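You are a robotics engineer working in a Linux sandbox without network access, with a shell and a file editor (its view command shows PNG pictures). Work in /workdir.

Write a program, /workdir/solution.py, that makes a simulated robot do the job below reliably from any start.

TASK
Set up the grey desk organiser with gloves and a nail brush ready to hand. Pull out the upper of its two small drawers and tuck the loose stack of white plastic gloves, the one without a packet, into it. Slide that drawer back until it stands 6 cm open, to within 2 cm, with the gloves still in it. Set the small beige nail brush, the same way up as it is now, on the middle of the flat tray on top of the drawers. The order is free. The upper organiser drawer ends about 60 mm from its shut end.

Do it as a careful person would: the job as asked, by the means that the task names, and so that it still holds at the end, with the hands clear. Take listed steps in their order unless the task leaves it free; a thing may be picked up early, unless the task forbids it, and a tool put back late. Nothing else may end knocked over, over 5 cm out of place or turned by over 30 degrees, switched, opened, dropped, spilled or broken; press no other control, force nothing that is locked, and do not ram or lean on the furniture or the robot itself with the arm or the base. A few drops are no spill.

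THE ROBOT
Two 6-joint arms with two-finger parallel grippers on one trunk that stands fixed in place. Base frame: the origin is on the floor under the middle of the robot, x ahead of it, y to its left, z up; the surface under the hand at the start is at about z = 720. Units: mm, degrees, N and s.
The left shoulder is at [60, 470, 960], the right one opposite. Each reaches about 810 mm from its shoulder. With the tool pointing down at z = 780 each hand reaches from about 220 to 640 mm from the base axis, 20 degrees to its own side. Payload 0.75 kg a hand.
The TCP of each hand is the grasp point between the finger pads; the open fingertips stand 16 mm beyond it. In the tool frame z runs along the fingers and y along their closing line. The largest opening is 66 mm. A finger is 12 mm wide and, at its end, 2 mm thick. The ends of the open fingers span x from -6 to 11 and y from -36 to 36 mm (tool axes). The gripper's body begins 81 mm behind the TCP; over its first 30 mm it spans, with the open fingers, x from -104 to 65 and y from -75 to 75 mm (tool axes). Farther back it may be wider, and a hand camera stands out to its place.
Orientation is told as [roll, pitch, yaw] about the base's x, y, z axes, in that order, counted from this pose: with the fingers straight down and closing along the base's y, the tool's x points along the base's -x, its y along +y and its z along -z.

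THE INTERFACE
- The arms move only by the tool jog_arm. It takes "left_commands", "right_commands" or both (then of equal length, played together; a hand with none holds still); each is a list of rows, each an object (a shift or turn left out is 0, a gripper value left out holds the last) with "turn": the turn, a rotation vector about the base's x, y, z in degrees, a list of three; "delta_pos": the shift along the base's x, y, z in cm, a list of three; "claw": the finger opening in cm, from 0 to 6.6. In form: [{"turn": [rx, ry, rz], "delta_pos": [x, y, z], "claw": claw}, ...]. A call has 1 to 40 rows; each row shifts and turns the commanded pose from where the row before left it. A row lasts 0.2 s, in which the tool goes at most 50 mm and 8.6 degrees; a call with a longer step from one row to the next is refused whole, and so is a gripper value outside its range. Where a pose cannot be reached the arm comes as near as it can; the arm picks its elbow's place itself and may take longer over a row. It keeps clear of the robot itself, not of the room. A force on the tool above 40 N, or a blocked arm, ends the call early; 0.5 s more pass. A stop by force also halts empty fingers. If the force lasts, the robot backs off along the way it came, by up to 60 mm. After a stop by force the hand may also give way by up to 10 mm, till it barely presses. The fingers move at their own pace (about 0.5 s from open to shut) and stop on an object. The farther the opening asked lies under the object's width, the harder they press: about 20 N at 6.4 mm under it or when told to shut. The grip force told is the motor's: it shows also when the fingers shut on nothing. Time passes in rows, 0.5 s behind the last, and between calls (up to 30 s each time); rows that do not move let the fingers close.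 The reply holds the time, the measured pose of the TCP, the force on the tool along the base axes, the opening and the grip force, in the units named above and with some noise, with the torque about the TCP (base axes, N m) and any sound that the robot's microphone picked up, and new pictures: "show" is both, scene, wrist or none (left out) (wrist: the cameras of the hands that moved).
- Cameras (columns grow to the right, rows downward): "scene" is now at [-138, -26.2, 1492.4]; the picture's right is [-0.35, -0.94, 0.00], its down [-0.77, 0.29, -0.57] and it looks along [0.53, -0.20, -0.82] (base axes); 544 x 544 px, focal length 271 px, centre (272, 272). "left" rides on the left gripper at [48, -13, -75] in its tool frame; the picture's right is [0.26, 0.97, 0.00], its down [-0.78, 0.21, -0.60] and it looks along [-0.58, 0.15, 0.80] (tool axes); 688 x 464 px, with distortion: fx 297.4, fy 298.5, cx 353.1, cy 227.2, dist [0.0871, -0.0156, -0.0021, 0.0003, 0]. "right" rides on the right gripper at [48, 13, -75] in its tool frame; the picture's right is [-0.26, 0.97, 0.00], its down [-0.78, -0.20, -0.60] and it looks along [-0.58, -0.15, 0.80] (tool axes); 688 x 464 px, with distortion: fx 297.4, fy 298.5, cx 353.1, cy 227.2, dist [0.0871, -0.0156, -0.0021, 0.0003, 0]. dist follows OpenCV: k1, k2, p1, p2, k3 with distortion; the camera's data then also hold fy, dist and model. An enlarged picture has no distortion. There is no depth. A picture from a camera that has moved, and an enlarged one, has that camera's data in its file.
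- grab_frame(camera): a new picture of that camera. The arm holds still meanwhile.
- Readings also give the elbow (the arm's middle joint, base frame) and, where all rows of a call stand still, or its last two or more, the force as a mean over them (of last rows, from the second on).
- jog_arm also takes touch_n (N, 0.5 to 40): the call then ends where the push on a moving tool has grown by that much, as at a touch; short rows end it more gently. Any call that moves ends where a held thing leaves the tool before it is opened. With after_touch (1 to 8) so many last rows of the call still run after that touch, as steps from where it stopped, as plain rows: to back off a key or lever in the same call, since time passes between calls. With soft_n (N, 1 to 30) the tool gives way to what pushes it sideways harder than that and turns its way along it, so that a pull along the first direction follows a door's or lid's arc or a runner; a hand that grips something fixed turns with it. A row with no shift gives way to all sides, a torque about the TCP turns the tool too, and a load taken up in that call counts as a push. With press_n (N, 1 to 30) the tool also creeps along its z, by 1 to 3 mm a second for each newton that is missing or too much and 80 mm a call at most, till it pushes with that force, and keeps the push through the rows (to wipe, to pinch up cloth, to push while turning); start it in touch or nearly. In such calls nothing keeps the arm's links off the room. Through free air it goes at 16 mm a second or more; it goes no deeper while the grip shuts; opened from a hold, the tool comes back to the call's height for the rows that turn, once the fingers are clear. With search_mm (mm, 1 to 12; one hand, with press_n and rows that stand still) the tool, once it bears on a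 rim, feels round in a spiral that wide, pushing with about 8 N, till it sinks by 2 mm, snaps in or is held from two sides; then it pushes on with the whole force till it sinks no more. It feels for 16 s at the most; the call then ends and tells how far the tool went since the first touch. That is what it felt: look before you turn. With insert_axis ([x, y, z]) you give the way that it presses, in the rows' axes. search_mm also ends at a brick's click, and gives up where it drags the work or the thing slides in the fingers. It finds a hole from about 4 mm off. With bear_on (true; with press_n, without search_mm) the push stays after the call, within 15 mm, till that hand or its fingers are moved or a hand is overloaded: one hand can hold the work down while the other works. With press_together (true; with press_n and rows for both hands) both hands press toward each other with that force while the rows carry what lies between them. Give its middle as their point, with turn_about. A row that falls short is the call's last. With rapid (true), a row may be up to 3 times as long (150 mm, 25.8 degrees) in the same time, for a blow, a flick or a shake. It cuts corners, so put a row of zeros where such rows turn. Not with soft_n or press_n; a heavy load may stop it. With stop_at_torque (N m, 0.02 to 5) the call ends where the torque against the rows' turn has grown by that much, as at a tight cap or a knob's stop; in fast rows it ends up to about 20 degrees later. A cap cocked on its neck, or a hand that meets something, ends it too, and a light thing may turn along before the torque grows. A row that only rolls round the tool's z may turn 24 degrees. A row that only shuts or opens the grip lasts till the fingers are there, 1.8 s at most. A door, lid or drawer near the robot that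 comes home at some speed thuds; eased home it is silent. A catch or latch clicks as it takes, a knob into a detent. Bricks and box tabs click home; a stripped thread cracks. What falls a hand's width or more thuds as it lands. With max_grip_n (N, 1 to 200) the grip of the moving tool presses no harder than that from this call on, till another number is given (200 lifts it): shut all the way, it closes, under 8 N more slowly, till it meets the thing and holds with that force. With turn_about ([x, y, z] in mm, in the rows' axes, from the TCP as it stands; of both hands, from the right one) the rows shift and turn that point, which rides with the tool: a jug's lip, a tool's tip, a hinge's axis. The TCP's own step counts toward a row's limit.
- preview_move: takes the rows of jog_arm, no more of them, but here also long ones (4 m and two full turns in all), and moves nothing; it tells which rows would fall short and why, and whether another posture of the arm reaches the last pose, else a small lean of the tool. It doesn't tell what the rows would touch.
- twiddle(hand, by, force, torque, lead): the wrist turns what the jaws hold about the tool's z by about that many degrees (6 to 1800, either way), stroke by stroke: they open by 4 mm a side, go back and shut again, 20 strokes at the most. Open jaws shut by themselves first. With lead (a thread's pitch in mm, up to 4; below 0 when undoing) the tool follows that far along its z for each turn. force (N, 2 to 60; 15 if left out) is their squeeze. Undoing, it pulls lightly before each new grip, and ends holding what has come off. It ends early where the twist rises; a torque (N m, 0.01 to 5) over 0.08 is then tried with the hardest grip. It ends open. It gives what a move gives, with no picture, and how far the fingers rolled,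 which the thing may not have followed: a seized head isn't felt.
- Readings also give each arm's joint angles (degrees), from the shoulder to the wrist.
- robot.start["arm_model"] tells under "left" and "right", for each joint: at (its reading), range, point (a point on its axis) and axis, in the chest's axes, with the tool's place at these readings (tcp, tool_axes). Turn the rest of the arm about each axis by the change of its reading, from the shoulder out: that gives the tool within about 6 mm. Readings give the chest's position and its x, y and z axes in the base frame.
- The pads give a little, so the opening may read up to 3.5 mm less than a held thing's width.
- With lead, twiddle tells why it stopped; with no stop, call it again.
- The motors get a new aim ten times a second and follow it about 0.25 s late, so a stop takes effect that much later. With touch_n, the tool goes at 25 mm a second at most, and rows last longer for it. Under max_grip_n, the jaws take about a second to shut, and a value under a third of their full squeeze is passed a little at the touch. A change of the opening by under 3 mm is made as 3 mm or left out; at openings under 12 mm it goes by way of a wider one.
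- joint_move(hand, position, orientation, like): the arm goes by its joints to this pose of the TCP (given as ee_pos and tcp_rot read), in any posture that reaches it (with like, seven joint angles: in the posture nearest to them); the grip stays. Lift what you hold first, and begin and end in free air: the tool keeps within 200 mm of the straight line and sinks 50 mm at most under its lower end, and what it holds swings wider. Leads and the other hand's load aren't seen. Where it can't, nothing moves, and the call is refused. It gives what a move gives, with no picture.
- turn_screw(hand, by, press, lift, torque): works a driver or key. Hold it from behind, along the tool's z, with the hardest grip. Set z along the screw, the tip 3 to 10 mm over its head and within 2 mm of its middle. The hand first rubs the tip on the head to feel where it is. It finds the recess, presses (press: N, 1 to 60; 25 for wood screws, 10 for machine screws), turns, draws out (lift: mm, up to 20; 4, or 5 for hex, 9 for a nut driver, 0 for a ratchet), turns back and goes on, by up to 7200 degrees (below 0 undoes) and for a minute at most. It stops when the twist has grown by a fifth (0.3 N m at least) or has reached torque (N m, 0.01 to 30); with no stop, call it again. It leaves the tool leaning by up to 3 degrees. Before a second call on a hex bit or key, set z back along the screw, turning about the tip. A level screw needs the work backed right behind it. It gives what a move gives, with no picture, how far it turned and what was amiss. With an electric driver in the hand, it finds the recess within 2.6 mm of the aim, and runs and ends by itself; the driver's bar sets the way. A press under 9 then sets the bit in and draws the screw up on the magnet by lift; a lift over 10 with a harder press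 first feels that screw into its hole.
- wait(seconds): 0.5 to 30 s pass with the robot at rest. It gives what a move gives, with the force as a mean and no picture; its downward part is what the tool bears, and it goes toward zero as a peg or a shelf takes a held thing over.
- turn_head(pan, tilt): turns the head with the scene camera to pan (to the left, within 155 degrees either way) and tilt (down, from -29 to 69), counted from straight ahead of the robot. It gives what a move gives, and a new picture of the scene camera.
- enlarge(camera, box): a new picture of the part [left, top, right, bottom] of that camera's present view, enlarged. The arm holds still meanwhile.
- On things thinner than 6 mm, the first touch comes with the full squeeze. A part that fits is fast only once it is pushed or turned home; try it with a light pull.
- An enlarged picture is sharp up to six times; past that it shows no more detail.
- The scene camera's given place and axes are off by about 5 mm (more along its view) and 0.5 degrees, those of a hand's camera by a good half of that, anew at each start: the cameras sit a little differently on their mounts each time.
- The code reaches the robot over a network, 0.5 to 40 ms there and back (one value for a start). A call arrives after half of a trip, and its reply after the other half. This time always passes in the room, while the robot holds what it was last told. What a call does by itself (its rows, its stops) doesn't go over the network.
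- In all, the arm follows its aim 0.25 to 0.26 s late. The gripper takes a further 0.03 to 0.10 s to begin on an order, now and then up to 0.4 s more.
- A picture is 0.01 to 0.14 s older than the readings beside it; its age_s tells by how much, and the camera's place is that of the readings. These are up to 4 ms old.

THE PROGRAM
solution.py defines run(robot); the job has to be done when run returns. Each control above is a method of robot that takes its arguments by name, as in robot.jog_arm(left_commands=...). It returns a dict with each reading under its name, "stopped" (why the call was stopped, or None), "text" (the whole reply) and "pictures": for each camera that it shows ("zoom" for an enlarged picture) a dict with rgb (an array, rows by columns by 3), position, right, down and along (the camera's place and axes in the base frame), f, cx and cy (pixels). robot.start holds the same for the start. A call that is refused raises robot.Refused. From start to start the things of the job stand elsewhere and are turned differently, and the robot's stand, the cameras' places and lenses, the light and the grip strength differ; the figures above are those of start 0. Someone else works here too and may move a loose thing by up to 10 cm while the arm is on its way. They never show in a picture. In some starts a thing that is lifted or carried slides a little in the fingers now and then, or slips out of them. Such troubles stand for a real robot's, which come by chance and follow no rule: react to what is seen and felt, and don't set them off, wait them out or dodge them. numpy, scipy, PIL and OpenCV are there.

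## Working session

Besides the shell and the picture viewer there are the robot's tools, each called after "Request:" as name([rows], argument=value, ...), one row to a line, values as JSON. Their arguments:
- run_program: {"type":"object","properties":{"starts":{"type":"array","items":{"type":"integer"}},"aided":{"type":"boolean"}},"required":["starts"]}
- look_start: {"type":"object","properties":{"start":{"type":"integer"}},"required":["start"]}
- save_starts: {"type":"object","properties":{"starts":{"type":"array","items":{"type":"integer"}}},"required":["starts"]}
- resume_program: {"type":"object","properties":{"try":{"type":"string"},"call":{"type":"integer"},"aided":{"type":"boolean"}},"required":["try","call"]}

Start 0 reads:
time: 0.0
left_ee_pos: [290.2, -2.6, 1005.3]
left_tcp_rot: [0.8, 0.4, -0.1]
left_wrist_force: [-0.4, -0.1, -0.6]
left_torque: [-0.06, 0.0, -0.01]
left_gripper_width: 66.0
left_gripper_force: 0.2
left_joint angles: [64.0, 38.2, 0.0, 43.1, 0.0, 99.7, 63.9]
left_elbow: [162.0, 261.1, 1159.0]
right_ee_pos: [404.1, -361.2, 1074.0]
right_tcp_rot: [-0.1, 0.5, 0.1]
right_wrist_force: [0.8, 0.0, 0.1]
right_torque: [0.01, 0.03, 0.0]
right_gripper_width: 66.0
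right_gripper_force: 0.1
right_joint angles: [17.5, 0.7, 0.0, 86.5, 0.0, 93.3, 17.3]
right_elbow: [120.1, -451.1, 1259.0]
chest position: [-0.0, 0.0, 960.0]
chest axes: [[1.0, -0.0002, 0.0], [0.0002, 1.0, 0.0], [0.0, 0.0, 1.0]]
head pan, tilt: [-20.8, 55.3]
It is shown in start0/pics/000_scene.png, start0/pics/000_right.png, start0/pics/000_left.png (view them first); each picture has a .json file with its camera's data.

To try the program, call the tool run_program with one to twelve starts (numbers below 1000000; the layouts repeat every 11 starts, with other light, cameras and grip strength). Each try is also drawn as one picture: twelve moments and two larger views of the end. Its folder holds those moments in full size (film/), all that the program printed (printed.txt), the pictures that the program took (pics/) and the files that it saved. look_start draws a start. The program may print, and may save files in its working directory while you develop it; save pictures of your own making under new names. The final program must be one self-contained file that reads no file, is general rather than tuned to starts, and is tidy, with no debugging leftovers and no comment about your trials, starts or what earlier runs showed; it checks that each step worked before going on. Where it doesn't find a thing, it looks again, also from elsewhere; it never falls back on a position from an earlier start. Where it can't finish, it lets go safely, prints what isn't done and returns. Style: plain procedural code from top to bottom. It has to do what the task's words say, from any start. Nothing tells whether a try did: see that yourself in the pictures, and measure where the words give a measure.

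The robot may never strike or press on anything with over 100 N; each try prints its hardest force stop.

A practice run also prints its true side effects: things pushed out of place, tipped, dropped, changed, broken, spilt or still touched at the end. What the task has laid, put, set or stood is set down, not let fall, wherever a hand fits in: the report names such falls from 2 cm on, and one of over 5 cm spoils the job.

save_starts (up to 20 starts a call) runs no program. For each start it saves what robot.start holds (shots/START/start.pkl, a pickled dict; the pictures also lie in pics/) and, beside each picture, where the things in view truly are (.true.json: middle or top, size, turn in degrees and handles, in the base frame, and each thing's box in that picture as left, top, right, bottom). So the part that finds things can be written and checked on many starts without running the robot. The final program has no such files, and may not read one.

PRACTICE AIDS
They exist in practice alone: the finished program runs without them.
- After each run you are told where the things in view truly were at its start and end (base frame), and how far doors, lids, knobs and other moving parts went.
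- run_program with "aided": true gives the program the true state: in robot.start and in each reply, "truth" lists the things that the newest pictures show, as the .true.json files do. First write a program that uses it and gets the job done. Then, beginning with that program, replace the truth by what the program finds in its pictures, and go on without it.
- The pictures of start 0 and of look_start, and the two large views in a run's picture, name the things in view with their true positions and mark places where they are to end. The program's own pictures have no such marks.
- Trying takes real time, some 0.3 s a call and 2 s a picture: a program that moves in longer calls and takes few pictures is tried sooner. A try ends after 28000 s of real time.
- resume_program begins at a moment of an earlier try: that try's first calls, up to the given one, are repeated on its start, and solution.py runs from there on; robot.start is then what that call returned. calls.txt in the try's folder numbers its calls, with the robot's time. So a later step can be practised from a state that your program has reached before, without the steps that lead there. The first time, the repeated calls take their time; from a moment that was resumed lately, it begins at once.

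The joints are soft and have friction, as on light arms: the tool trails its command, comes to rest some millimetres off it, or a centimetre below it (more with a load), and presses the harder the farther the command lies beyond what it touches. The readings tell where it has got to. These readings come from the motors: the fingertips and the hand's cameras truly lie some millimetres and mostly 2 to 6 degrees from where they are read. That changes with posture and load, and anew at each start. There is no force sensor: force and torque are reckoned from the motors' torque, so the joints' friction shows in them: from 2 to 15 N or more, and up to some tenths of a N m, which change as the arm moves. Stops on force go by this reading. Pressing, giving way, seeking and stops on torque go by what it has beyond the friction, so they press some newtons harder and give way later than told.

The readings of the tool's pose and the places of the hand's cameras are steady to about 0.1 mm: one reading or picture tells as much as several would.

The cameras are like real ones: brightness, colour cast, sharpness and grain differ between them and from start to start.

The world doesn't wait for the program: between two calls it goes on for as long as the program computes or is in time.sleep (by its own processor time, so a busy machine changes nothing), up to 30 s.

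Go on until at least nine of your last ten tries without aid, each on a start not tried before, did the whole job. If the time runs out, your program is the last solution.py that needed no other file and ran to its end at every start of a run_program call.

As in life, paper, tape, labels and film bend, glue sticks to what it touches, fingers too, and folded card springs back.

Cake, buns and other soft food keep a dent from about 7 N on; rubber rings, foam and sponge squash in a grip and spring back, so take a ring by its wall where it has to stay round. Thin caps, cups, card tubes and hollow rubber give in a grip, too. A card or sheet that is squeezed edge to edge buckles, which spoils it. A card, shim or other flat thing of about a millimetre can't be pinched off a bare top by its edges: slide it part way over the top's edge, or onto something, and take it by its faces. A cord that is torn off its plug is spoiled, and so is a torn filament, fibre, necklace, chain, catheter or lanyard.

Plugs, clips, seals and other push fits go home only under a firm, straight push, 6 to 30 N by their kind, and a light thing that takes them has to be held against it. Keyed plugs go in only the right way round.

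```bash
cd /workdir; ls -laR . | head -50; cat start0/pics/*.json; nproc; free -g; python3 -V; pip list 2>/dev/null
```

```text
.:
total 16
drwxr-xr-x  4 agent agent 4096 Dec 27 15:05 .
drwxr-xr-x 22 root  root  4096 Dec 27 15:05 ..
drwxr-xr-x  2 agent agent 4096 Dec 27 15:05 pics
drwxr-xr-x  3 agent agent 4096 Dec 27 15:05 start0

./pics:
total 8
drwxr-xr-x 2 agent agent 4096 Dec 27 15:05 .
drwxr-xr-x 4 agent agent 4096 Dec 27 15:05 ..

./start0:
total 12
drwxr-xr-x 3 agent agent 4096 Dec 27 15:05 .
drwxr-xr-x 4 agent agent 4096 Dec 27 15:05 ..
drwxr-xr-x 2 agent agent 4096 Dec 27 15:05 pics

./start0/pics:
total 1196
drwxr-xr-x 2 agent agent   4096 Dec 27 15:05 .
drwxr-xr-x 3 agent agent   4096 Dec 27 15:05 ..
-rw-r--r-- 1 agent agent    274 Jan  1  1970 000_left.json
-rw-r--r-- 1 agent agent 412807 Jan  1  1970 000_left.png
-rw-r--r-- 1 agent agent    278 Jan  1  1970 000_right.json
-rw-r--r-- 1 agent agent 392958 Jan  1  1970 000_right.png
-rw-r--r-- 1 agent agent    197 Jan  1  1970 000_scene.json
-rw-r--r-- 1 agent agent 394021 Jan  1  1970 000_scene.png
{"position": [242.8, -15.8, 1080.4], "right": [-0.2542, 0.9671, 0.0151], "down": [0.7803, 0.1958, 0.594], "along": [0.5714, 0.1628, -0.8044], "f": 297.4, "cx": 353.1, "cy": 227.2, "fy": 298.5, "dist": [0.0871, -0.0156, -0.0021, 0.0003, 0], "model": "radial", "age_s": 0.021}{"position": [356.9, -348.3, 1148.8], "right": [0.2534, 0.9674, -0.0054], "down": [0.7817, -0.2015, 0.5902], "along": [0.5698, -0.1538, -0.8073], "f": 297.4, "cx": 353.1, "cy": 227.2, "fy": 298.5, "dist": [0.0871, -0.0156, -0.0021, 0.0003, 0], "model": "radial", "age_s": 0.023}{"position": [-138.0, -26.2, 1492.4], "right": [-0.3545, -0.935, 0.0], "down": [-0.7688, 0.2915, -0.5692], "along": [0.5323, -0.2018, -0.8222], "f": 270.9, "cx": 272.0, "cy":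 272.0, "age_s": 0.026}2
               total        used        free      shared  buff/cache   available
Mem:               3           0           3           0           0           3
Swap:              0           0           0
Python 3.13.15
```

View /workdir/start0/pics/000_scene.png

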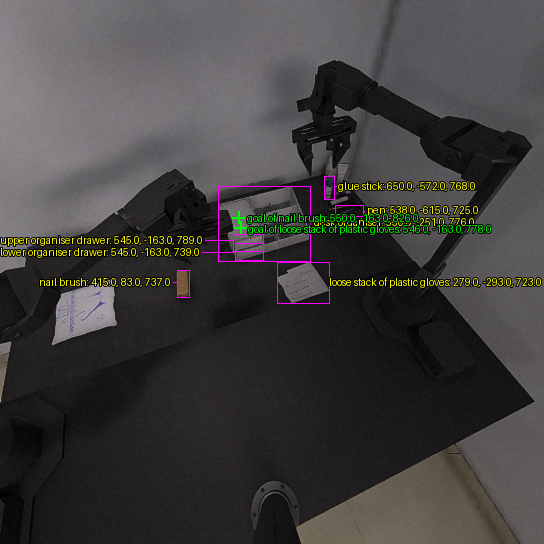

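View /workdir/start0/pics/000_right.png

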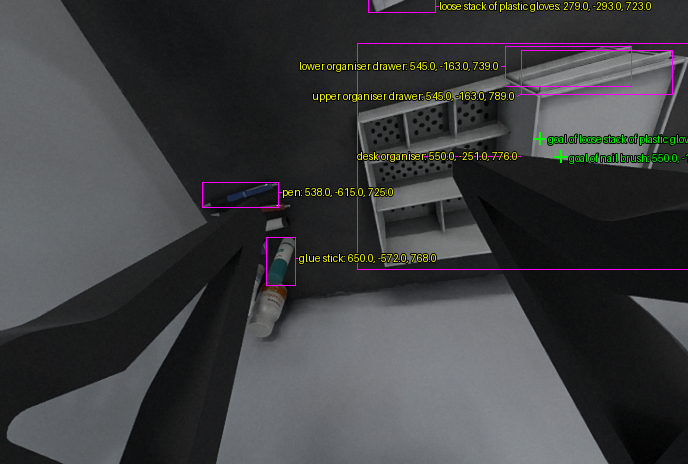

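View /workdir/start0/pics/000_left.png

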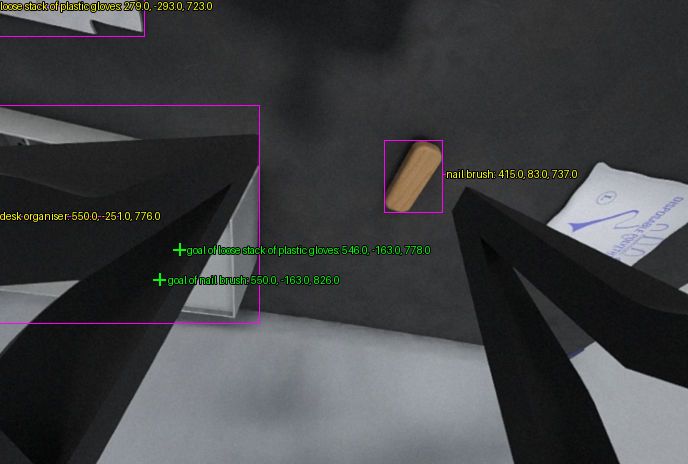

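Request:
save_starts(starts=[0,1,2,3,4,5,6,7,8,9,10,11,12,13,14,15,16,17,18,19])

```text
shots/0: start.pkl, pics/000_scene.true.json, pics/000_right.true.json, pics/000_left.true.json
shots/1: start.pkl, pics/000_scene.true.json, pics/000_right.true.json, pics/000_left.true.json
shots/2: start.pkl, pics/000_scene.true.json, pics/000_right.true.json, pics/000_left.true.json
shots/3: start.pkl, pics/000_scene.true.json, pics/000_right.true.json, pics/000_left.true.json
shots/4: start.pkl, pics/000_scene.true.json, pics/000_right.true.json, pics/000_left.true.json
shots/5: start.pkl, pics/000_scene.true.json, pics/000_right.true.json, pics/000_left.true.json
shots/6: start.pkl, pics/000_scene.true.json, pics/000_right.true.json, pics/000_left.true.json
shots/7: start.pkl, pics/000_scene.true.json, pics/000_right.true.json, pics/000_left.true.json
shots/8: start.pkl, pics/000_scene.true.json, pics/000_right.true.json, pics/000_left.true.json
shots/9: start.pkl, pics/000_scene.true.json, pics/000_right.true.json, pics/000_left.true.json
shots/10: start.pkl, pics/000_scene.true.json, pics/000_right.true.json, pics/000_left.true.json
shots/11: start.pkl, pics/000_scene.true.json, pics/000_right.true.json, pics/000_left.true.json
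shots/12: start.pkl, pics/000_scene.true.json, pics/000_right.true.json, pics/000_left.true.json
shots/13: start.pkl, pics/000_scene.true.json, pics/000_right.true.json, pics/000_left.true.json
shots/14: start.pkl, pics/000_scene.true.json, pics/000_right.true.json, pics/000_left.true.json
shots/15: start.pkl, pics/000_scene.true.json, pics/000_right.true.json, pics/000_left.true.json
shots/16: start.pkl, pics/000_scene.true.json, pics/000_right.true.json, pics/000_left.true.json
shots/17: start.pkl, pics/000_scene.true.json, pics/000_right.true.json, pics/000_left.true.json
shots/18: start.pkl, pics/000_scene.true.json, pics/000_right.true.json, pics/000_left.true.json
shots/19: start.pkl, pics/000_scene.true.json, pics/000_right.true.json, pics/000_left.true.json
```

Request:
look_start(start=1)

```text
time: 0.0
left_ee_pos: [446.8, 380.6, 1056.1]
left_tcp_rot: [0.1, 0.7, -0.1]
left_wrist_force: [-1.3, -0.6, -0.3]
left_torque: [0.04, -0.06, 0.02]
left_gripper_width: 66.0
left_gripper_force: 0.1
left_joint angles: [13.0, 7.7, 0.0, 81.1, 0.1, 91.9, 12.9]
left_elbow: [157.0, 448.0, 1248.8]
right_ee_pos: [345.6, -77.1, 1006.2]
right_tcp_rot: [-0.7, 0.4, 0.0]
right_wrist_force: [-0.1, 0.5, -0.5]
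right_torque: [0.08, -0.07, 0.01]
right_gripper_width: 66.0
right_gripper_force: 0.0
right_joint angles: [54.0, 26.8, 0.0, 62.3, -0.1, 91.7, 54.0]
right_elbow: [171.1, -317.9, 1201.0]
chest position: [-0.0, 0.1, 959.7]
chest axes: [[1.0, 0.0, 0.0], [0.0, 1.0, 0.0], [0.0, 0.0, 1.0]]
head pan, tilt: [-6.7, 50.9]
pictures: runs/002_start1/pics/000_scene.png, runs/002_start1/pics/000_right.png, runs/002_start1/pics/000_left.png
```

```bash
cd /workdir; cat shots/0/pics/000_scene.true.json; echo; python3 -c "
import pickle
d=pickle.load(open('shots/0/start.pkl','rb'))
for k,v in d.items():
    if k=='pictures':
        for c,p in v.items(): print(c,{a:(b if a!='rgb' else b.shape) for a,b in p.items()})
    else: print(k,repr(v))
"; python3 -c "
import numpy,scipy,cv2,PIL;print(numpy.__version__,scipy.__version__,cv2.__version__,PIL.__version__)"; python3 -c "import matplotlib"
```

```text
{"time_s": 0.0, "things": [{"name": "upper organiser drawer", "centre": [545.0, -163.0, 789.0], "handles": [[454.0, -163.0, 820.0]], "moves": "slides", "axis": [-1.0, 0.0, 0.0], "now": 0.0, "shut_open": [0.0, 145.0], "box": [233, 234, 263, 251]}, {"name": "loose stack of plastic gloves", "centre": [279.0, -293.0, 723.0], "corners": [[359.0, -349.0, 723.0], [339.0, -218.0, 722.0], [222.0, -226.0, 722.0], [219.0, -359.0, 723.0]], "top_z": 726.0, "own_corners": [[222.0, -226.0, 722.0], [219.0, -359.0, 723.0], [359.0, -349.0, 723.0], [339.0, -218.0, 722.0]], "lies_open": 1.0, "box": [277, 262, 329, 303]}, {"name": "upper drawer", "top": [546.0, -163.0, 778.0], "size": [92.0, 172.0], "yaw": -90.0}, {"name": "nail brush", "centre": [415.0, 83.0, 737.0], "size": [95.0, 36.0, 34.0], "yaw": 172.0, "tilt": 0, "foot_top_z": [720.0, 754.0], "box": [177, 270, 189, 297]}, {"name": "top tray of the organiser",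 "top": [550.0, -163.0, 826.0], "size": [104.0, 178.0], "yaw": -90.0}, {"name": "desk organiser", "centre": [550.0, -251.0, 776.0], "size": [286.0, 184.0, 113.0], "yaw": -90.0, "tilt": 0, "foot_top_z": [720.0, 833.0], "box": [218, 186, 310, 261]}, {"name": "lower organiser drawer", "centre": [545.0, -163.0, 739.0], "handles": [[454.0, -163.0, 769.0]], "moves": "slides", "axis": [-1.0, 0.0, 0.0], "now": 0.0, "shut_open": [0.0, 145.0], "box": [235, 243, 263, 260]}, {"name": "glue stick", "centre": [650.0, -572.0, 768.0], "size": [25.0, 24.0, 97.0], "yaw": -70.0, "tilt": 0, "foot_top_z": [720.0, 817.0], "box": [324, 176, 334, 199]}, {"name": "pen", "centre": [538.0, -615.0, 725.0], "size": [142.0, 12.0, 10.0], "yaw": -84.0, "tilt": 0, "foot_top_z": [720.0, 730.0], "box": [335, 205, 363, 216]}]}
stopped None
text 'time: 0.0\nleft_ee_pos: [290.2, -2.6, 1005.3]\nleft_tcp_rot: [0.8, 0.4, -0.1]\nleft_wrist_force: [-0.4, -0.1, -0.6]\nleft_torque: [-0.06, 0.0, -0.01]\nleft_gripper_width: 66.0\nleft_gripper_force: 0.2\nleft_joint angles: [64.0, 38.2, 0.0, 43.1, 0.0, 99.7, 63.9]\nleft_elbow: [162.0, 261.1, 1159.0]\nright_ee_pos: [404.1, -361.2, 1074.0]\nright_tcp_rot: [-0.1, 0.5, 0.1]\nright_wrist_force: [0.8, 0.0, 0.1]\nright_torque: [0.01, 0.03, 0.0]\nright_gripper_width: 66.0\nright_gripper_force: 0.1\nright_joint angles: [17.5, 0.7, 0.0, 86.5, 0.0, 93.3, 17.3]\nright_elbow: [120.1, -451.1, 1259.0]\nchest position: [-0.0, 0.0, 960.0]\nchest axes: [[1.0, -0.0002, 0.0], [0.0002, 1.0, 0.0], [0.0, 0.0, 1.0]]\nhead pan, tilt: [-20.8, 55.3]'
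time 0.0
left_ee_pos [290.2, -2.6, 1005.3]
left_tcp_rot [0.8, 0.4, -0.1]
left_wrist_force [-0.4, -0.1, -0.6]
left_torque [-0.06, 0.0, -0.01]
left_gripper_width 66.0
left_gripper_force 0.2
left_joint angles [64.0, 38.2, 0.0, 43.1, 0.0, 99.7, 63.9]
left_elbow [162.0, 261.1, 1159.0]
right_ee_pos [404.1, -361.2, 1074.0]
right_tcp_rot [-0.1, 0.5, 0.1]
right_wrist_force [0.8, 0.0, 0.1]
right_torque [0.01, 0.03, 0.0]
right_gripper_width 66.0
right_gripper_force 0.1
right_joint angles [17.5, 0.7, 0.0, 86.5, 0.0, 93.3, 17.3]
right_elbow [120.1, -451.1, 1259.0]
chest position [-0.0, 0.0, 960.0]
chest axes [[1.0, -0.0002, 0.0], [0.0002, 1.0, 0.0], [0.0, 0.0, 1.0]]
head pan, tilt [-20.8, 55.3]
scene {'position': array([-138. ,  -26.2, 1492.4]), 'right': array([-0.3545, -0.935 ,  0.    ]), 'down': array([-0.7688,  0.2915, -0.5692]), 'along': array([ 0.5323, -0.2018, -0.8222]), 'f': 270.9, 'cx': 272.0, 'cy': 272.0, 'age_s': 0.026, 'rgb': (544, 544, 3)}
right {'position': array([ 356.9, -348.3, 1148.8]), 'right': array([ 0.2534,  0.9674, -0.0054]), 'down': array([ 0.7817, -0.2015,  0.5902]), 'along': array([ 0.5698, -0.1538, -0.8073]), 'f': 297.4, 'cx': 353.1, 'cy': 227.2, 'fy': 298.5, 'dist': array([ 0.0871, -0.0156, -0.0021,  0.0003,  0.    ]), 'model': 'radial', 'age_s': 0.023, 'rgb': (464, 688, 3)}
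left {'position': array([ 242.8,  -15.8, 1080.4]), 'right': array([-0.2542,  0.9671,  0.0151]), 'down': array([0.7803, 0.1958, 0.594 ]), 'along': array([ 0.5714,  0.1628, -0.8044]), 'f': 297.4, 'cx': 353.1, 'cy': 227.2, 'fy': 298.5, 'dist': array([ 0.0871, -0.0156, -0.0021,  0.0003,  0.    ]), 'model': 'radial', 'age_s': 0.021, 'rgb': (464, 688, 3)}
arm_model {'left': {'at': [64.02, 38.15, 0.0, 43.07, 0.02, 99.69, 63.88], 'range': [[-175.0, 175.0], [-104.0, 70.0], [0.0, 0.0], [2.0, 178.0], [-175.0, 175.0], [-105.0, 126.0], [-175.0, 175.0]], 'point': [[60.0, 470.0, -48.1], [60.0, 470.0, 0.0], [60.0, 470.0, 0.0], [161.7, 261.3, 199.1], [248.3, 83.6, 229.6], [291.6, -5.2, 244.9], [290.8, -3.8, 140.2]], 'axis': [[0.0, 0.0, -1.0], [0.899, 0.438, 0.0], [0.0, 0.0, 0.0], [0.899, 0.438, 0.0], [-0.4329, 0.8884, -0.1526], [0.899, 0.438, -0.0003], [0.0073, -0.0142, 0.9999]], 'slides': [False, False, False, False, False, False, False], 'tcp': [290.2, -2.4, 45.2], 'tool_axes': [[-1.0, 0.0017, 0.0065], [0.0018, 0.9999, 0.0142], [-0.0065, 0.0142, -0.9999]]}, 'right': {'at': [17.54, 0.72, 0.0, 86.52, 0.03, 93.32, 17.35], 'range': [[-175.0, 175.0], [-104.0, 70.0], [0.0, 0.0], [2.0, 178.0], [-175.0, 175.0], [-105.0, 126.0], [-175.0, 175.0]], 'point': [[60.0, -470.0, -48.0], [60.0, -470.0, 0.0], [60.0, -470.0, 0.0], [120.4, -450.9, 299.2], [310.8, -390.7, 308.9], [406.1, -360.6, 313.7], [405.1, -360.9, 209.0]], 'axis': [[0.0, 0.0, 1.0], [-0.3014, 0.9535, 0.0], [0.0, 0.0, 0.0], [-0.3014, 0.9535, 0.0], [0.9524, 0.301, 0.0482], [-0.3014, 0.9535, 0.0005], [-0.0094, -0.0024, -1.0]], 'slides': [False, False, False, False, False, False, False], 'tcp': [404.3, -361.1, 114.0], 'tool_axes': [[-1.0, -0.0025, 0.0087], [-0.0026, 1.0, -0.0024], [-0.0086, -0.0024, -1.0]]}}
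2.3.5 1.16.1 4.12.0 12.3.0Traceback (most recent call last):
  File "<string>", line 1, in <module>
    import matplotlib
ModuleNotFoundError: No module named 'matplotlib'
```

View /workdir/runs/002_start1/pics/000_scene.png

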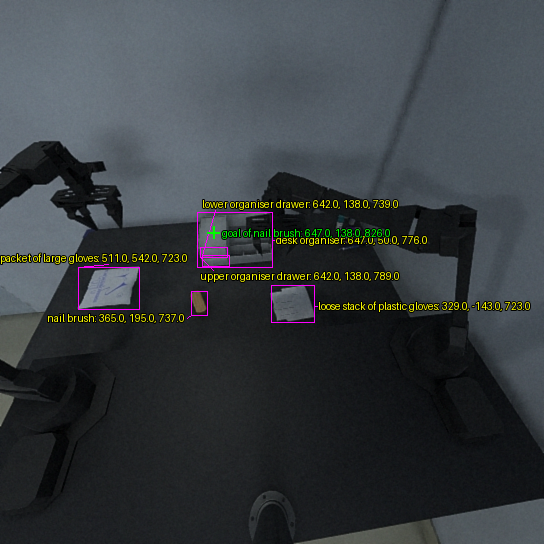

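```bash
cd /workdir; cat > /tmp/a.py <<'E'
import json,pickle,numpy as np,cv2
ims=[]
for s in range(20):
    T={}
    for c in ['scene','left','right']:
        for t in json.load(open(f'shots/{s}/pics/000_{c}.true.json'))['things']: T.setdefault(t['name'],t)
    d=pickle.load(open(f'shots/{s}/start.pkl','rb'))
    o=T['desk organiser'];b=T['nail brush'];g=T['loose stack of plastic gloves'];u=T['upper organiser drawer']
    print(s,'org',o['centre'],o['yaw'],o['size'],'h',u['handles'],u['axis'],u['now'],'\n    brush',b['centre'],b['yaw'],b['size'],'gl',g['centre'],g['corners'],g['top_z'])
    print('    ',d['left_ee_pos'],d['right_ee_pos'],d['head pan, tilt'],d['chest position'],d['pictures']['scene']['position'],d['pictures']['scene']['f'],[(k,v.get('centre')) for k,v in T.items() if k not in('desk organiser','nail brush','loose stack of plastic gloves','upper organiser drawer','lower organiser drawer','upper drawer','top tray of the organiser')])
    ims.append(d['pictures']['scene']['rgb'][100:400,40:440])
M=np.vstack([np.hstack(ims[i:i+4]) for i in range(0,12,4)])
cv2.imwrite('/tmp/m.png',M[...,::-1])
E
python3 /tmp/a.py
```

```text
0 org [550.0, -251.0, 776.0] -90.0 [286.0, 184.0, 113.0] h [[454.0, -163.0, 820.0]] [-1.0, 0.0, 0.0] 0.0 
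    brush [415.0, 83.0, 737.0] 172.0 [95.0, 36.0, 34.0] gl [279.0, -293.0, 723.0] [[359.0, -349.0, 723.0], [339.0, -218.0, 722.0], [222.0, -226.0, 722.0], [219.0, -359.0, 723.0]] 726.0
     [290.2, -2.6, 1005.3] [404.1, -361.2, 1074.0] [-20.8, 55.3] [-0.0, 0.0, 960.0] [-138.   -26.2 1492.4] 270.9 [('glue stick', [650.0, -572.0, 768.0]), ('pen', [538.0, -615.0, 725.0])]
1 org [647.0, 50.0, 776.0] -90.0 [286.0, 184.0, 113.0] h [[551.0, 138.0, 820.0]] [-1.0, 0.0, 0.0] 0.0 
    brush [365.0, 195.0, 737.0] -160.0 [95.0, 36.0, 34.0] gl [329.0, -143.0, 723.0] [[409.0, -199.0, 723.0], [389.0, -68.0, 722.0], [272.0, -76.0, 722.0], [270.0, -209.0, 723.0]] 726.0
     [446.8, 380.6, 1056.1] [345.6, -77.1, 1006.2] [-6.7, 50.9] [-0.0, 0.1, 959.7] [-129.1   -9.1 1498.3] 245.9 [('packet of large gloves', [511.0, 542.0, 723.0])]
2 org [600.0, -210.0, 776.0] -90.0 [286.0, 184.0, 113.0] h [[504.0, -122.0, 820.0]] [-1.0, 0.0, 0.0] 0.0 
    brush [327.0, -42.0, 737.0] 59.0 [95.0, 36.0, 34.0] gl [329.0, -293.0, 723.0] [[409.0, -349.0, 723.0], [389.0, -218.0, 722.0], [272.0, -226.0, 722.0], [269.0, -359.0, 723.0]] 726.0
     [351.2, 44.7, 1004.8] [385.4, -306.2, 1068.2] [-22.7, 42.4] [0.1, -0.1, 960.0] [-127.7  -33.  1510.4] 205.4 []
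3 org [550.0, -103.0, 776.0] -90.0 [286.0, 184.0, 113.0] h [[454.0, -15.0, 820.0]] [-1.0, 0.0, 0.0] 0.0 
    brush [245.0, 206.0, 737.0] -19.0 [95.0, 36.0, 34.0] gl [279.0, -393.0, 723.0] [[359.0, -449.0, 723.0], [339.0, -318.0, 722.0], [222.0, -326.0, 722.0], [220.0, -459.0, 723.0]] 726.0
     [339.6, 99.4, 1006.3] [310.3, -171.3, 1068.4] [-6.0, 56.5] [-0.2, -0.1, 959.8] [-134.9   -7.6 1490.8] 233.7 [('packet of large gloves', [461.0, 292.0, 723.0])]
4 org [550.0, -299.0, 776.0] -90.0 [286.0, 184.0, 113.0] h [[454.0, -211.0, 820.0]] [-1.0, 0.0, 0.0] 0.0 
    brush [474.0, -49.0, 737.0] 95.0 [95.0, 36.0, 34.0] gl [279.0, -393.0, 723.0] [[359.0, -449.0, 723.0], [339.0, -318.0, 722.0], [222.0, -326.0, 722.0], [220.0, -459.0, 723.0]] 726.0
     [289.3, -2.4, 1005.5] [351.0, -460.1, 1060.1] [-28.6, 52.0] [-0.0, 0.0, 960.1] [-139.1  -37.  1496.8] 247.8 [('packet of large gloves', [461.0, 292.0, 723.0])]
5 org [600.0, -277.0, 776.0] -90.0 [286.0, 184.0, 113.0] h [[504.0, -189.0, 820.0]] [-1.0, 0.0, 0.0] 0.0 
    brush [456.0, 75.0, 737.0] -81.0 [95.0, 36.0, 34.0] gl [329.0, -393.0, 723.0] [[409.0, -449.0, 723.0], [389.0, -318.0, 722.0], [272.0, -326.0, 722.0], [270.0, -459.0, 723.0]] 726.0
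     [290.1, 10.6, 1058.7] [313.2, -352.6, 1078.0] [-16.2, 45.1] [-0.1, -0.2, 960.1] [-126.5  -23.4 1506.4] 218.0 []
6 org [520.0, -590.0, 776.0] -135.0 [286.0, 184.0, 113.0] h [[514.0, -460.0, 820.0]] [-0.71, 0.71, 0.0] 0.0 
    brush [426.0, -303.0, 737.0] 138.0 [95.0, 36.0, 34.0] gl [132.0, -475.0, 723.0] [[149.0, -571.0, 723.0], [227.0, -465.0, 722.0], [139.0, -388.0, 722.0], [43.0, -479.0, 723.0]] 726.0
     [396.1, 470.7, 1045.0] [289.2, -406.6, 1049.7] [-46.1, 47.6] [-0.0, -0.1, 960.0] [-150.4  -58.8 1502.7] 220.5 []
7 org [656.0, 50.0, 776.0] -90.0 [286.0, 184.0, 113.0] h [[560.0, 138.0, 820.0]] [-1.0, 0.0, 0.0] 0.0 
    brush [581.0, 253.0, 737.0] 22.0 [95.0, 36.0, 34.0] gl [329.0, -143.0, 723.0] [[409.0, -199.0, 723.0], [389.0, -68.0, 722.0], [272.0, -76.0, 722.0], [270.0, -209.0, 723.0]] 726.0
     [300.7, 187.9, 1088.3] [352.3, -33.1, 1004.5] [10.3, 55.8] [-0.0, 0.0, 960.0] [-134.3   13.2 1490.6] 274.2 []
8 org [550.0, -227.0, 776.0] -90.0 [286.0, 184.0, 113.0] h [[454.0, -139.0, 820.0]] [-1.0, 0.0, 0.0] 0.0 
    brush [275.0, -73.0, 737.0] -4.0 [95.0, 36.0, 34.0] gl [279.0, -343.0, 723.0] [[359.0, -399.0, 723.0], [339.0, -268.0, 722.0], [222.0, -276.0, 722.0], [219.0, -409.0, 723.0]] 726.0
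     [353.1, 25.6, 1004.4] [333.6, -336.4, 1045.8] [-30.8, 47.6] [0.1, 0.0, 960.0] [-137.   -41.7 1502.7] 266.3 [('packet of large gloves', [461.0, 342.0, 723.0])]
9 org [550.0, -44.0, 776.0] -90.0 [286.0, 184.0, 113.0] h [[454.0, 44.0, 820.0]] [-1.0, 0.0, 0.0] 0.0 
    brush [269.0, 247.0, 737.0] 175.0 [95.0, 36.0, 34.0] gl [279.0, -293.0, 723.0] [[359.0, -349.0, 723.0], [339.0, -218.0, 722.0], [222.0, -226.0, 722.0], [219.0, -359.0, 723.0]] 726.0
     [330.4, 127.7, 1039.3] [322.5, -146.5, 1033.3] [-3.7, 47.6] [-0.0, 0.1, 960.0] [-125.6   -5.2 1502.7] 243.3 [('packet of large gloves', [461.0, 392.0, 723.0])]
10 org [550.0, -105.0, 776.0] -90.0 [286.0, 184.0, 113.0] h [[454.0, -17.0, 820.0]] [-1.0, 0.0, 0.0] 0.0 
    brush [240.0, 20.0, 737.0] 154.0 [95.0, 36.0, 34.0] gl [279.0, -343.0, 723.0] [[359.0, -399.0, 723.0], [339.0, -268.0, 722.0], [222.0, -276.0, 722.0], [219.0, -409.0, 723.0]] 726.0
     [333.6, 118.5, 1007.0] [341.0, -242.7, 1074.8] [-9.8, 57.8] [-0.2, -0.2, 959.9] [-137.1  -12.1 1489.1] 252.5 [('packet of large gloves', [461.0, 342.0, 723.0])]
11 org [550.0, -251.0, 776.0] -90.0 [286.0, 184.0, 113.0] h [[454.0, -163.0, 820.0]] [-1.0, 0.0, 0.0] 0.0 
    brush [415.0, 83.0, 737.0] 172.0 [95.0, 36.0, 34.0] gl [279.0, -293.0, 723.0] [[359.0, -349.0, 723.0], [339.0, -218.0, 722.0], [222.0, -226.0, 722.0], [220.0, -359.0, 723.0]] 726.0
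     [351.5, 43.0, 1005.2] [302.1, -329.8, 1098.4] [-17.2, 46.0] [0.1, 0.1, 960.1] [-127.8  -24.6 1505. ] 268.2 []
12 org [647.0, 50.0, 776.0] -90.0 [286.0, 184.0, 113.0] h [[551.0, 138.0, 820.0]] [-1.0, 0.0, 0.0] 0.0 
    brush [365.0, 195.0, 737.0] -160.0 [95.0, 36.0, 34.0] gl [329.0, -143.0, 723.0] [[409.0, -199.0, 723.0], [389.0, -68.0, 722.0], [272.0, -76.0, 722.0], [270.0, -209.0, 723.0]] 726.0
     [343.1, 240.0, 1087.6] [352.7, -32.0, 1005.3] [0.7, 51.6] [0.1, -0.1, 960.1] [-1.2930e+02  1.0000e+00  1.4972e+03] 203.1 []
13 org [600.0, -210.0, 776.0] -90.0 [286.0, 184.0, 113.0] h [[504.0, -122.0, 820.0]] [-1.0, 0.0, 0.0] 0.0 
    brush [327.0, -42.0, 737.0] 59.0 [95.0, 36.0, 34.0] gl [329.0, -293.0, 723.0] [[409.0, -349.0, 723.0], [389.0, -218.0, 722.0], [272.0, -226.0, 722.0], [270.0, -359.0, 723.0]] 726.0
     [353.3, 22.0, 1004.6] [290.4, -202.7, 1133.6] [-16.9, 55.2] [-0.0, 0.1, 959.9] [-135.9  -21.6 1491.8] 219.3 []
14 org [550.0, -103.0, 776.0] -90.0 [286.0, 184.0, 113.0] h [[454.0, -15.0, 820.0]] [-1.0, 0.0, 0.0] 0.0 
    brush [245.0, 206.0, 737.0] -19.0 [95.0, 36.0, 34.0] gl [279.0, -393.0, 723.0] [[359.0, -449.0, 723.0], [339.0, -318.0, 722.0], [222.0, -326.0, 722.0], [219.0, -459.0, 723.0]] 726.0
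     [277.5, 83.6, 1085.3] [357.8, -217.2, 1028.8] [-1.7, 61.3] [-0.1, 0.0, 960.1] [-140.2   -2.  1484.9] 204.4 []
15 org [550.0, -299.0, 776.0] -90.0 [286.0, 184.0, 113.0] h [[454.0, -211.0, 820.0]] [-1.0, 0.0, 0.0] 0.0 
    brush [474.0, -49.0, 737.0] 95.0 [95.0, 36.0, 34.0] gl [279.0, -393.0, 723.0] [[359.0, -449.0, 723.0], [339.0, -318.0, 722.0], [222.0, -326.0, 722.0], [220.0, -459.0, 723.0]] 726.0
     [288.6, -19.2, 1005.0] [346.7, -445.2, 1088.8] [-15.4, 47.4] [0.2, 0.1, 960.1] [-128.2  -21.7 1503.1] 279.2 [('packet of large gloves', [461.0, 292.0, 723.0])]Traceback (most recent call last):
  File "/tmp/a.py", line 8, in <module>
    o=T['desk organiser'];b=T['nail brush'];g=T['loose stack of plastic gloves'];u=T['upper organiser drawer']
      ~^^^^^^^^^^^^^^^^^^
KeyError: 'desk organiser'
```

View /tmp/m.png

```text
The path /tmp/m.png does not exist. Please provide a valid path.
```

```bash
cd /workdir; cat > /tmp/a.py <<'E'
import json,pickle,numpy as np,cv2
ims=[]
for s in range(20):
    d=pickle.load(open(f'shots/{s}/start.pkl','rb'))
    im=d['pictures']['scene']['rgb'][100:400,40:440].copy()
    cv2.putText(im,str(s),(5,20),0,0.7,(255,255,0),2)
    ims.append(im)
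M=np.vstack([np.hstack(ims[i:i+4]) for i in range(0,16,4)])
cv2.imwrite('/tmp/m.png',M[...,::-1])
E
python3 /tmp/a.py
```

```text
(no output)
```

View /tmp/m.png

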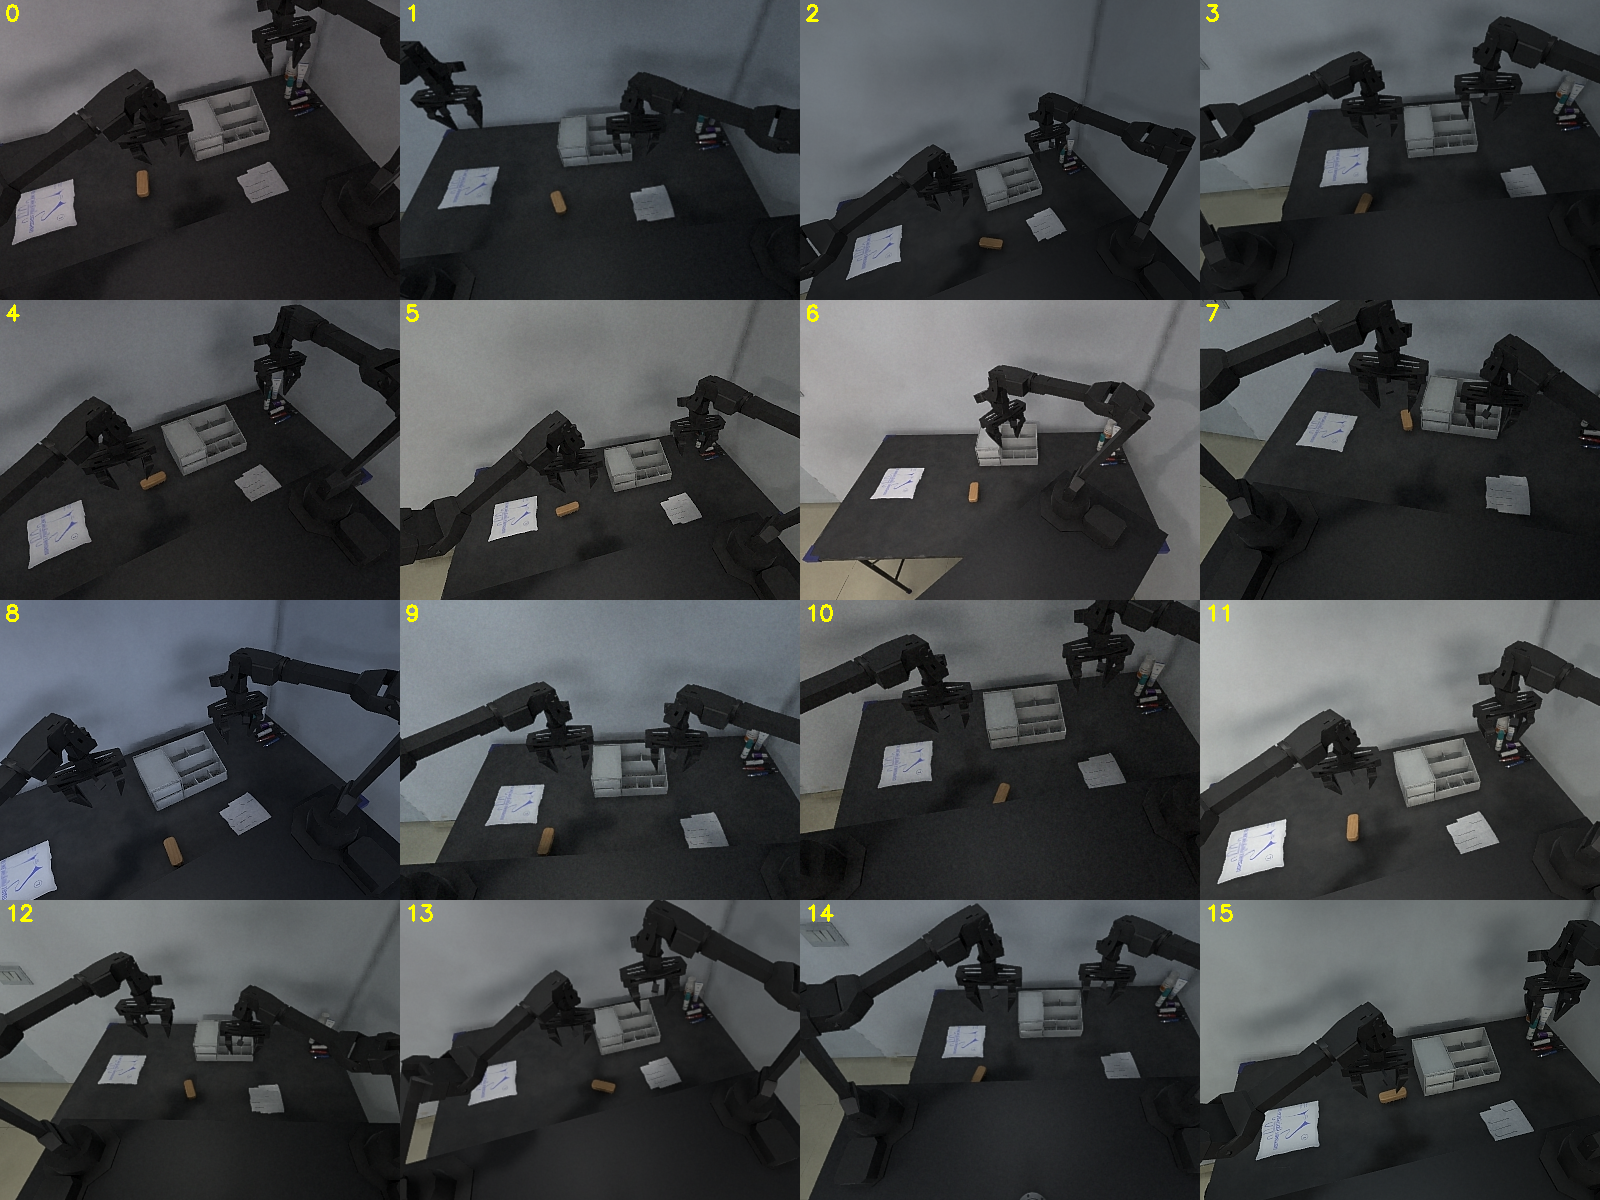

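Request:
look_start(start=6)

```text
time: 0.0
left_ee_pos: [396.1, 470.7, 1045.0]
left_tcp_rot: [0.0, 0.4, -0.1]
left_wrist_force: [-0.9, 0.4, 0.4]
left_torque: [0.0, -0.01, -0.01]
left_gripper_width: 66.0
left_gripper_force: 0.0
left_joint angles: [-0.1, -4.0, 0.0, 97.6, 0.0, 86.9, -0.3]
left_elbow: [98.0, 470.2, 1263.0]
right_ee_pos: [289.2, -406.6, 1049.7]
right_tcp_rot: [-0.2, 0.3, 0.0]
right_wrist_force: [-1.3, 0.3, 0.3]
right_torque: [0.0, 0.07, -0.01]
right_gripper_width: 66.0
right_gripper_force: 0.0
right_joint angles: [15.5, -22.7, 0.0, 114.7, -0.1, 88.4, 15.5]
right_elbow: [1.1, -485.9, 1260.1]
chest position: [-0.0, -0.1, 960.0]
chest axes: [[1.0, 0.0, 0.0], [0.0, 1.0, 0.0], [0.0, 0.0, 1.0]]
head pan, tilt: [-46.1, 47.6]
pictures: runs/003_start6/pics/000_scene.png, runs/003_start6/pics/000_right.png, runs/003_start6/pics/000_left.png
```

```bash
cd /workdir; cat > /tmp/a.py <<'E'
import json,pickle,numpy as np,cv2
ims=[]
for s in (6,17):
    d=pickle.load(open(f'shots/{s}/start.pkl','rb'))
    P=d['pictures']
    row=np.zeros((544,544+688,3),np.uint8)
    row[:,:544]=P['scene']['rgb']; row[:464,544:]=P['right']['rgb']
    ims.append(row)
    for c in ['scene','left','right']:
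        print(s,c,[(t['name'],t.get('centre'),t.get('box')) for t in json.load(open(f'shots/{s}/pics/000_{c}.true.json'))['things']])
M=np.vstack(ims)
M=(255*(M/255.)**0.6).astype(np.uint8)
cv2.imwrite('/tmp/m.png',M[...,::-1])
E
python3 /tmp/a.py
```

```text
6 scene [('upper organiser drawer', [578.0, -525.0, 789.0], [217, 250, 240, 258]), ('loose stack of plastic gloves', [132.0, -475.0, 723.0], None), ('nail brush', [426.0, -303.0, 737.0], [209, 282, 219, 302]), ('top tray of the organiser', None, None), ('desk organiser', [520.0, -590.0, 776.0], [215, 224, 278, 266]), ('lower organiser drawer', [578.0, -525.0, 739.0], [219, 257, 241, 265])]
6 left [('upper organiser drawer', [578.0, -525.0, 789.0], None), ('loose stack of plastic gloves', [132.0, -475.0, 723.0], None), ('nail brush', [426.0, -303.0, 737.0], None), ('top tray of the organiser', None, None), ('desk organiser', [520.0, -590.0, 776.0], None), ('lower organiser drawer', [578.0, -525.0, 739.0], None)]
6 right [('upper organiser drawer', [578.0, -525.0, 789.0], [325, 238, 390, 286]), ('loose stack of plastic gloves', [132.0, -475.0, 723.0], [232, -15, 304, 11]), ('nail brush', [426.0, -303.0, 737.0], [432, 122, 499, 194]), ('top tray of the organiser', None, None), ('desk organiser', [520.0, -590.0, 776.0], [164, 156, 392, 362]), ('lower organiser drawer', [578.0, -525.0, 739.0], [328, 218, 388, 263])]
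17 scene [('upper organiser drawer', [578.0, -525.0, 789.0], [266, 214, 288, 225]), ('nail brush', [426.0, -303.0, 737.0], [251, 245, 262, 263]), ('top tray of the organiser', None, None), ('desk organiser', [520.0, -590.0, 776.0], [265, 189, 331, 239]), ('lower organiser drawer', [578.0, -525.0, 739.0], [266, 222, 287, 232])]
17 left [('upper organiser drawer', [578.0, -525.0, 789.0], None), ('nail brush', [426.0, -303.0, 737.0], [51, 113, 134, 162]), ('top tray of the organiser', None, None), ('desk organiser', [520.0, -590.0, 776.0], None), ('lower organiser drawer', [578.0, -525.0, 739.0], None)]
17 right [('upper organiser drawer', [578.0, -525.0, 789.0], [370, 218, 436, 266]), ('nail brush', [426.0, -303.0, 737.0], [482, 90, 556, 153]), ('top tray of the organiser', None, None), ('desk organiser', [520.0, -590.0, 776.0], [201, 137, 440, 346]), ('lower organiser drawer', [578.0, -525.0, 739.0], [369, 200, 429, 244])]
```

View /tmp/m.png

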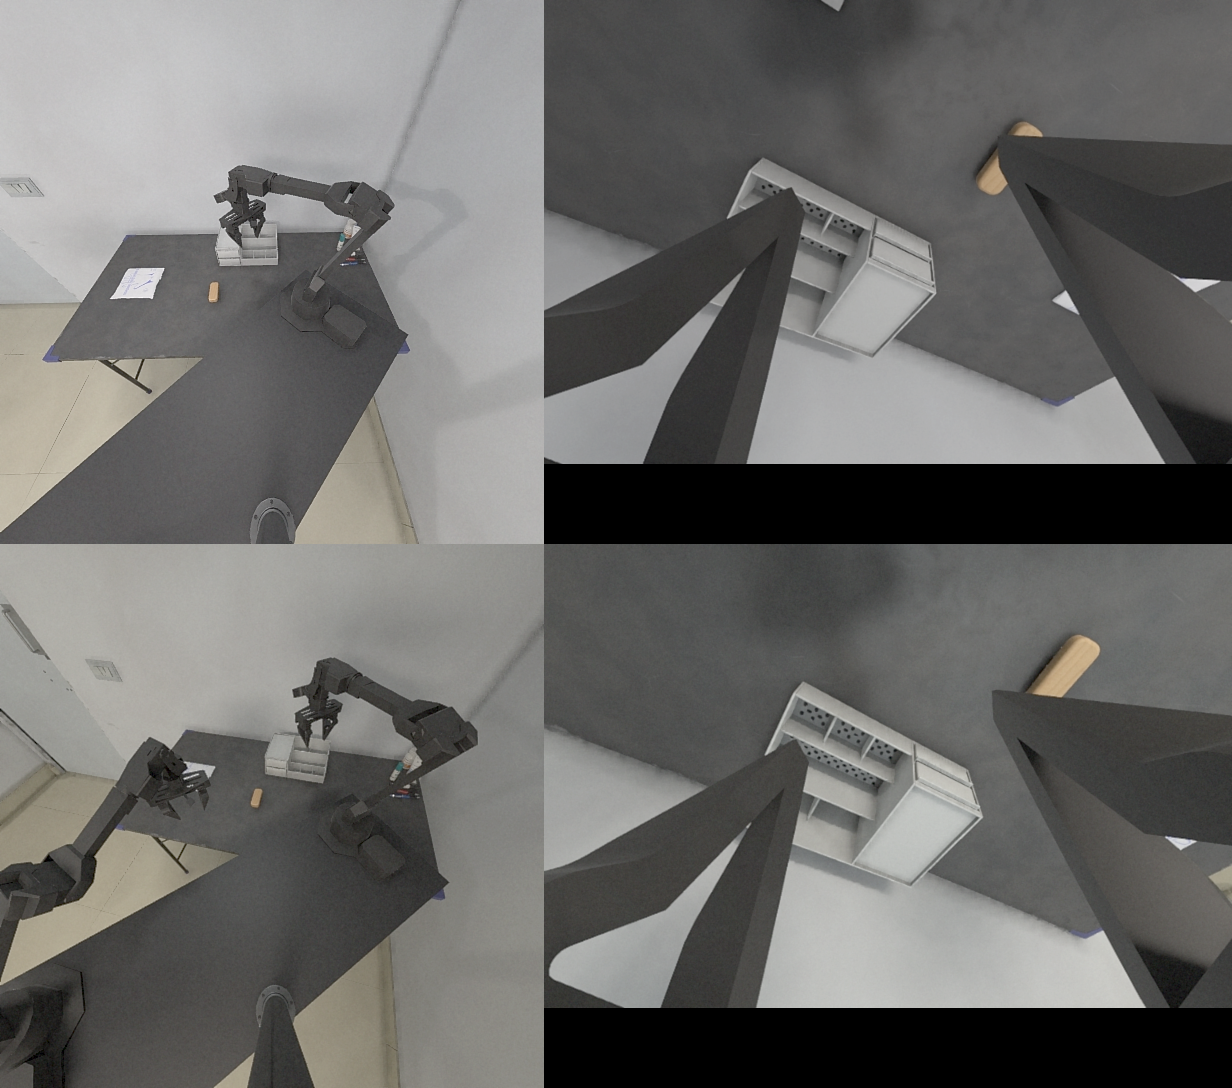

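```bash
mkdir -p /workdir/dev; cd /workdir; cat > solution.py <<'E'
import numpy as np, os, sys, pickle
from scipy.spatial.transform import Rotation as Rot
R0=np.diag([-1.,1,-1])
def Rof(rpy): return Rot.from_euler('xyz',rpy,degrees=True).as_matrix()@R0
def run(robot):
    print(os.getcwd(), os.path.exists('/workdir/dev'), [a for a in dir(robot) if not a.startswith('_')])
    st={'r':robot.start}
    print(robot.start.get('truth'))
    def show(r,h):
        print(r['time'],h,r[h+'_ee_pos'],r[h+'_tcp_rot'],r[h+'_wrist_force'],r[h+'_joint angles'],r['stopped'])
    def go(h,p,rpy,claw=None,**kw):
        r=st['r']; p0=np.array(r[h+'_ee_pos']); Ra=Rof(r[h+'_tcp_rot']); 
        rv=Rot.from_matrix(Rof(rpy)@Ra.T).as_rotvec(degrees=True); d=np.array(p)-p0
        n=int(max(1,np.ceil(np.linalg.norm(d)/30),np.ceil(np.linalg.norm(rv)/6)))
        row={'delta_pos':list(d/n/10),'turn':list(rv/n)}
        if claw is not None: row['claw']=claw
        r=robot.jog_arm(**{h+'_commands':[row]*n},**kw); st['r']=r; print('goal',p,rpy); show(r,h); return r
    r=go('left',[300,300,1000],[0,0,0]); print(r['text']); print(r.keys())
    r=robot.jog_arm(left_commands=[{}]*2); show(r,'left')
    r=robot.jog_arm(left_commands=[{'delta_pos':[0,0,0]}]*2); show(r,'left')
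    r=robot.enlarge(camera='scene',box=[210,175,320,285]); print({k:v for k,v in r['pictures']['zoom'].items() if k!='rgb'}, r['pictures']['zoom']['rgb'].shape)
    r=robot.enlarge(camera='scene',box=[260,240,350,330])
    r=go('right',[370,-163,900],[0,0,0],show='wrist')
    r=go('right',[380,-163,810],[0,0,0],show='both')
    r=go('right',[410,-163,780],[0,0,0],show='wrist')
    r=go('right',[410,-163,780],[0,0,0],claw=0,show='wrist')
    r=go('right',[400,-163,900],[0,0,0],claw=6.6)
    r=go('right',[400,-60,830],[0,0,-45],claw=6.6,show='wrist')
    r=go('right',[440,0,800],[0,0,-80],claw=6.6,show='wrist')
    r=go('right',[400,-60,900],[0,0,0],claw=6.6)
    r=go('right',[279,-293,900],[0,-20,0],claw=6.6,show='wrist')
    r=go('right',[279,-293,800],[0,0,0],claw=6.6,show='wrist')
    print(r['truth'])
E
```

```text
(no output)
```

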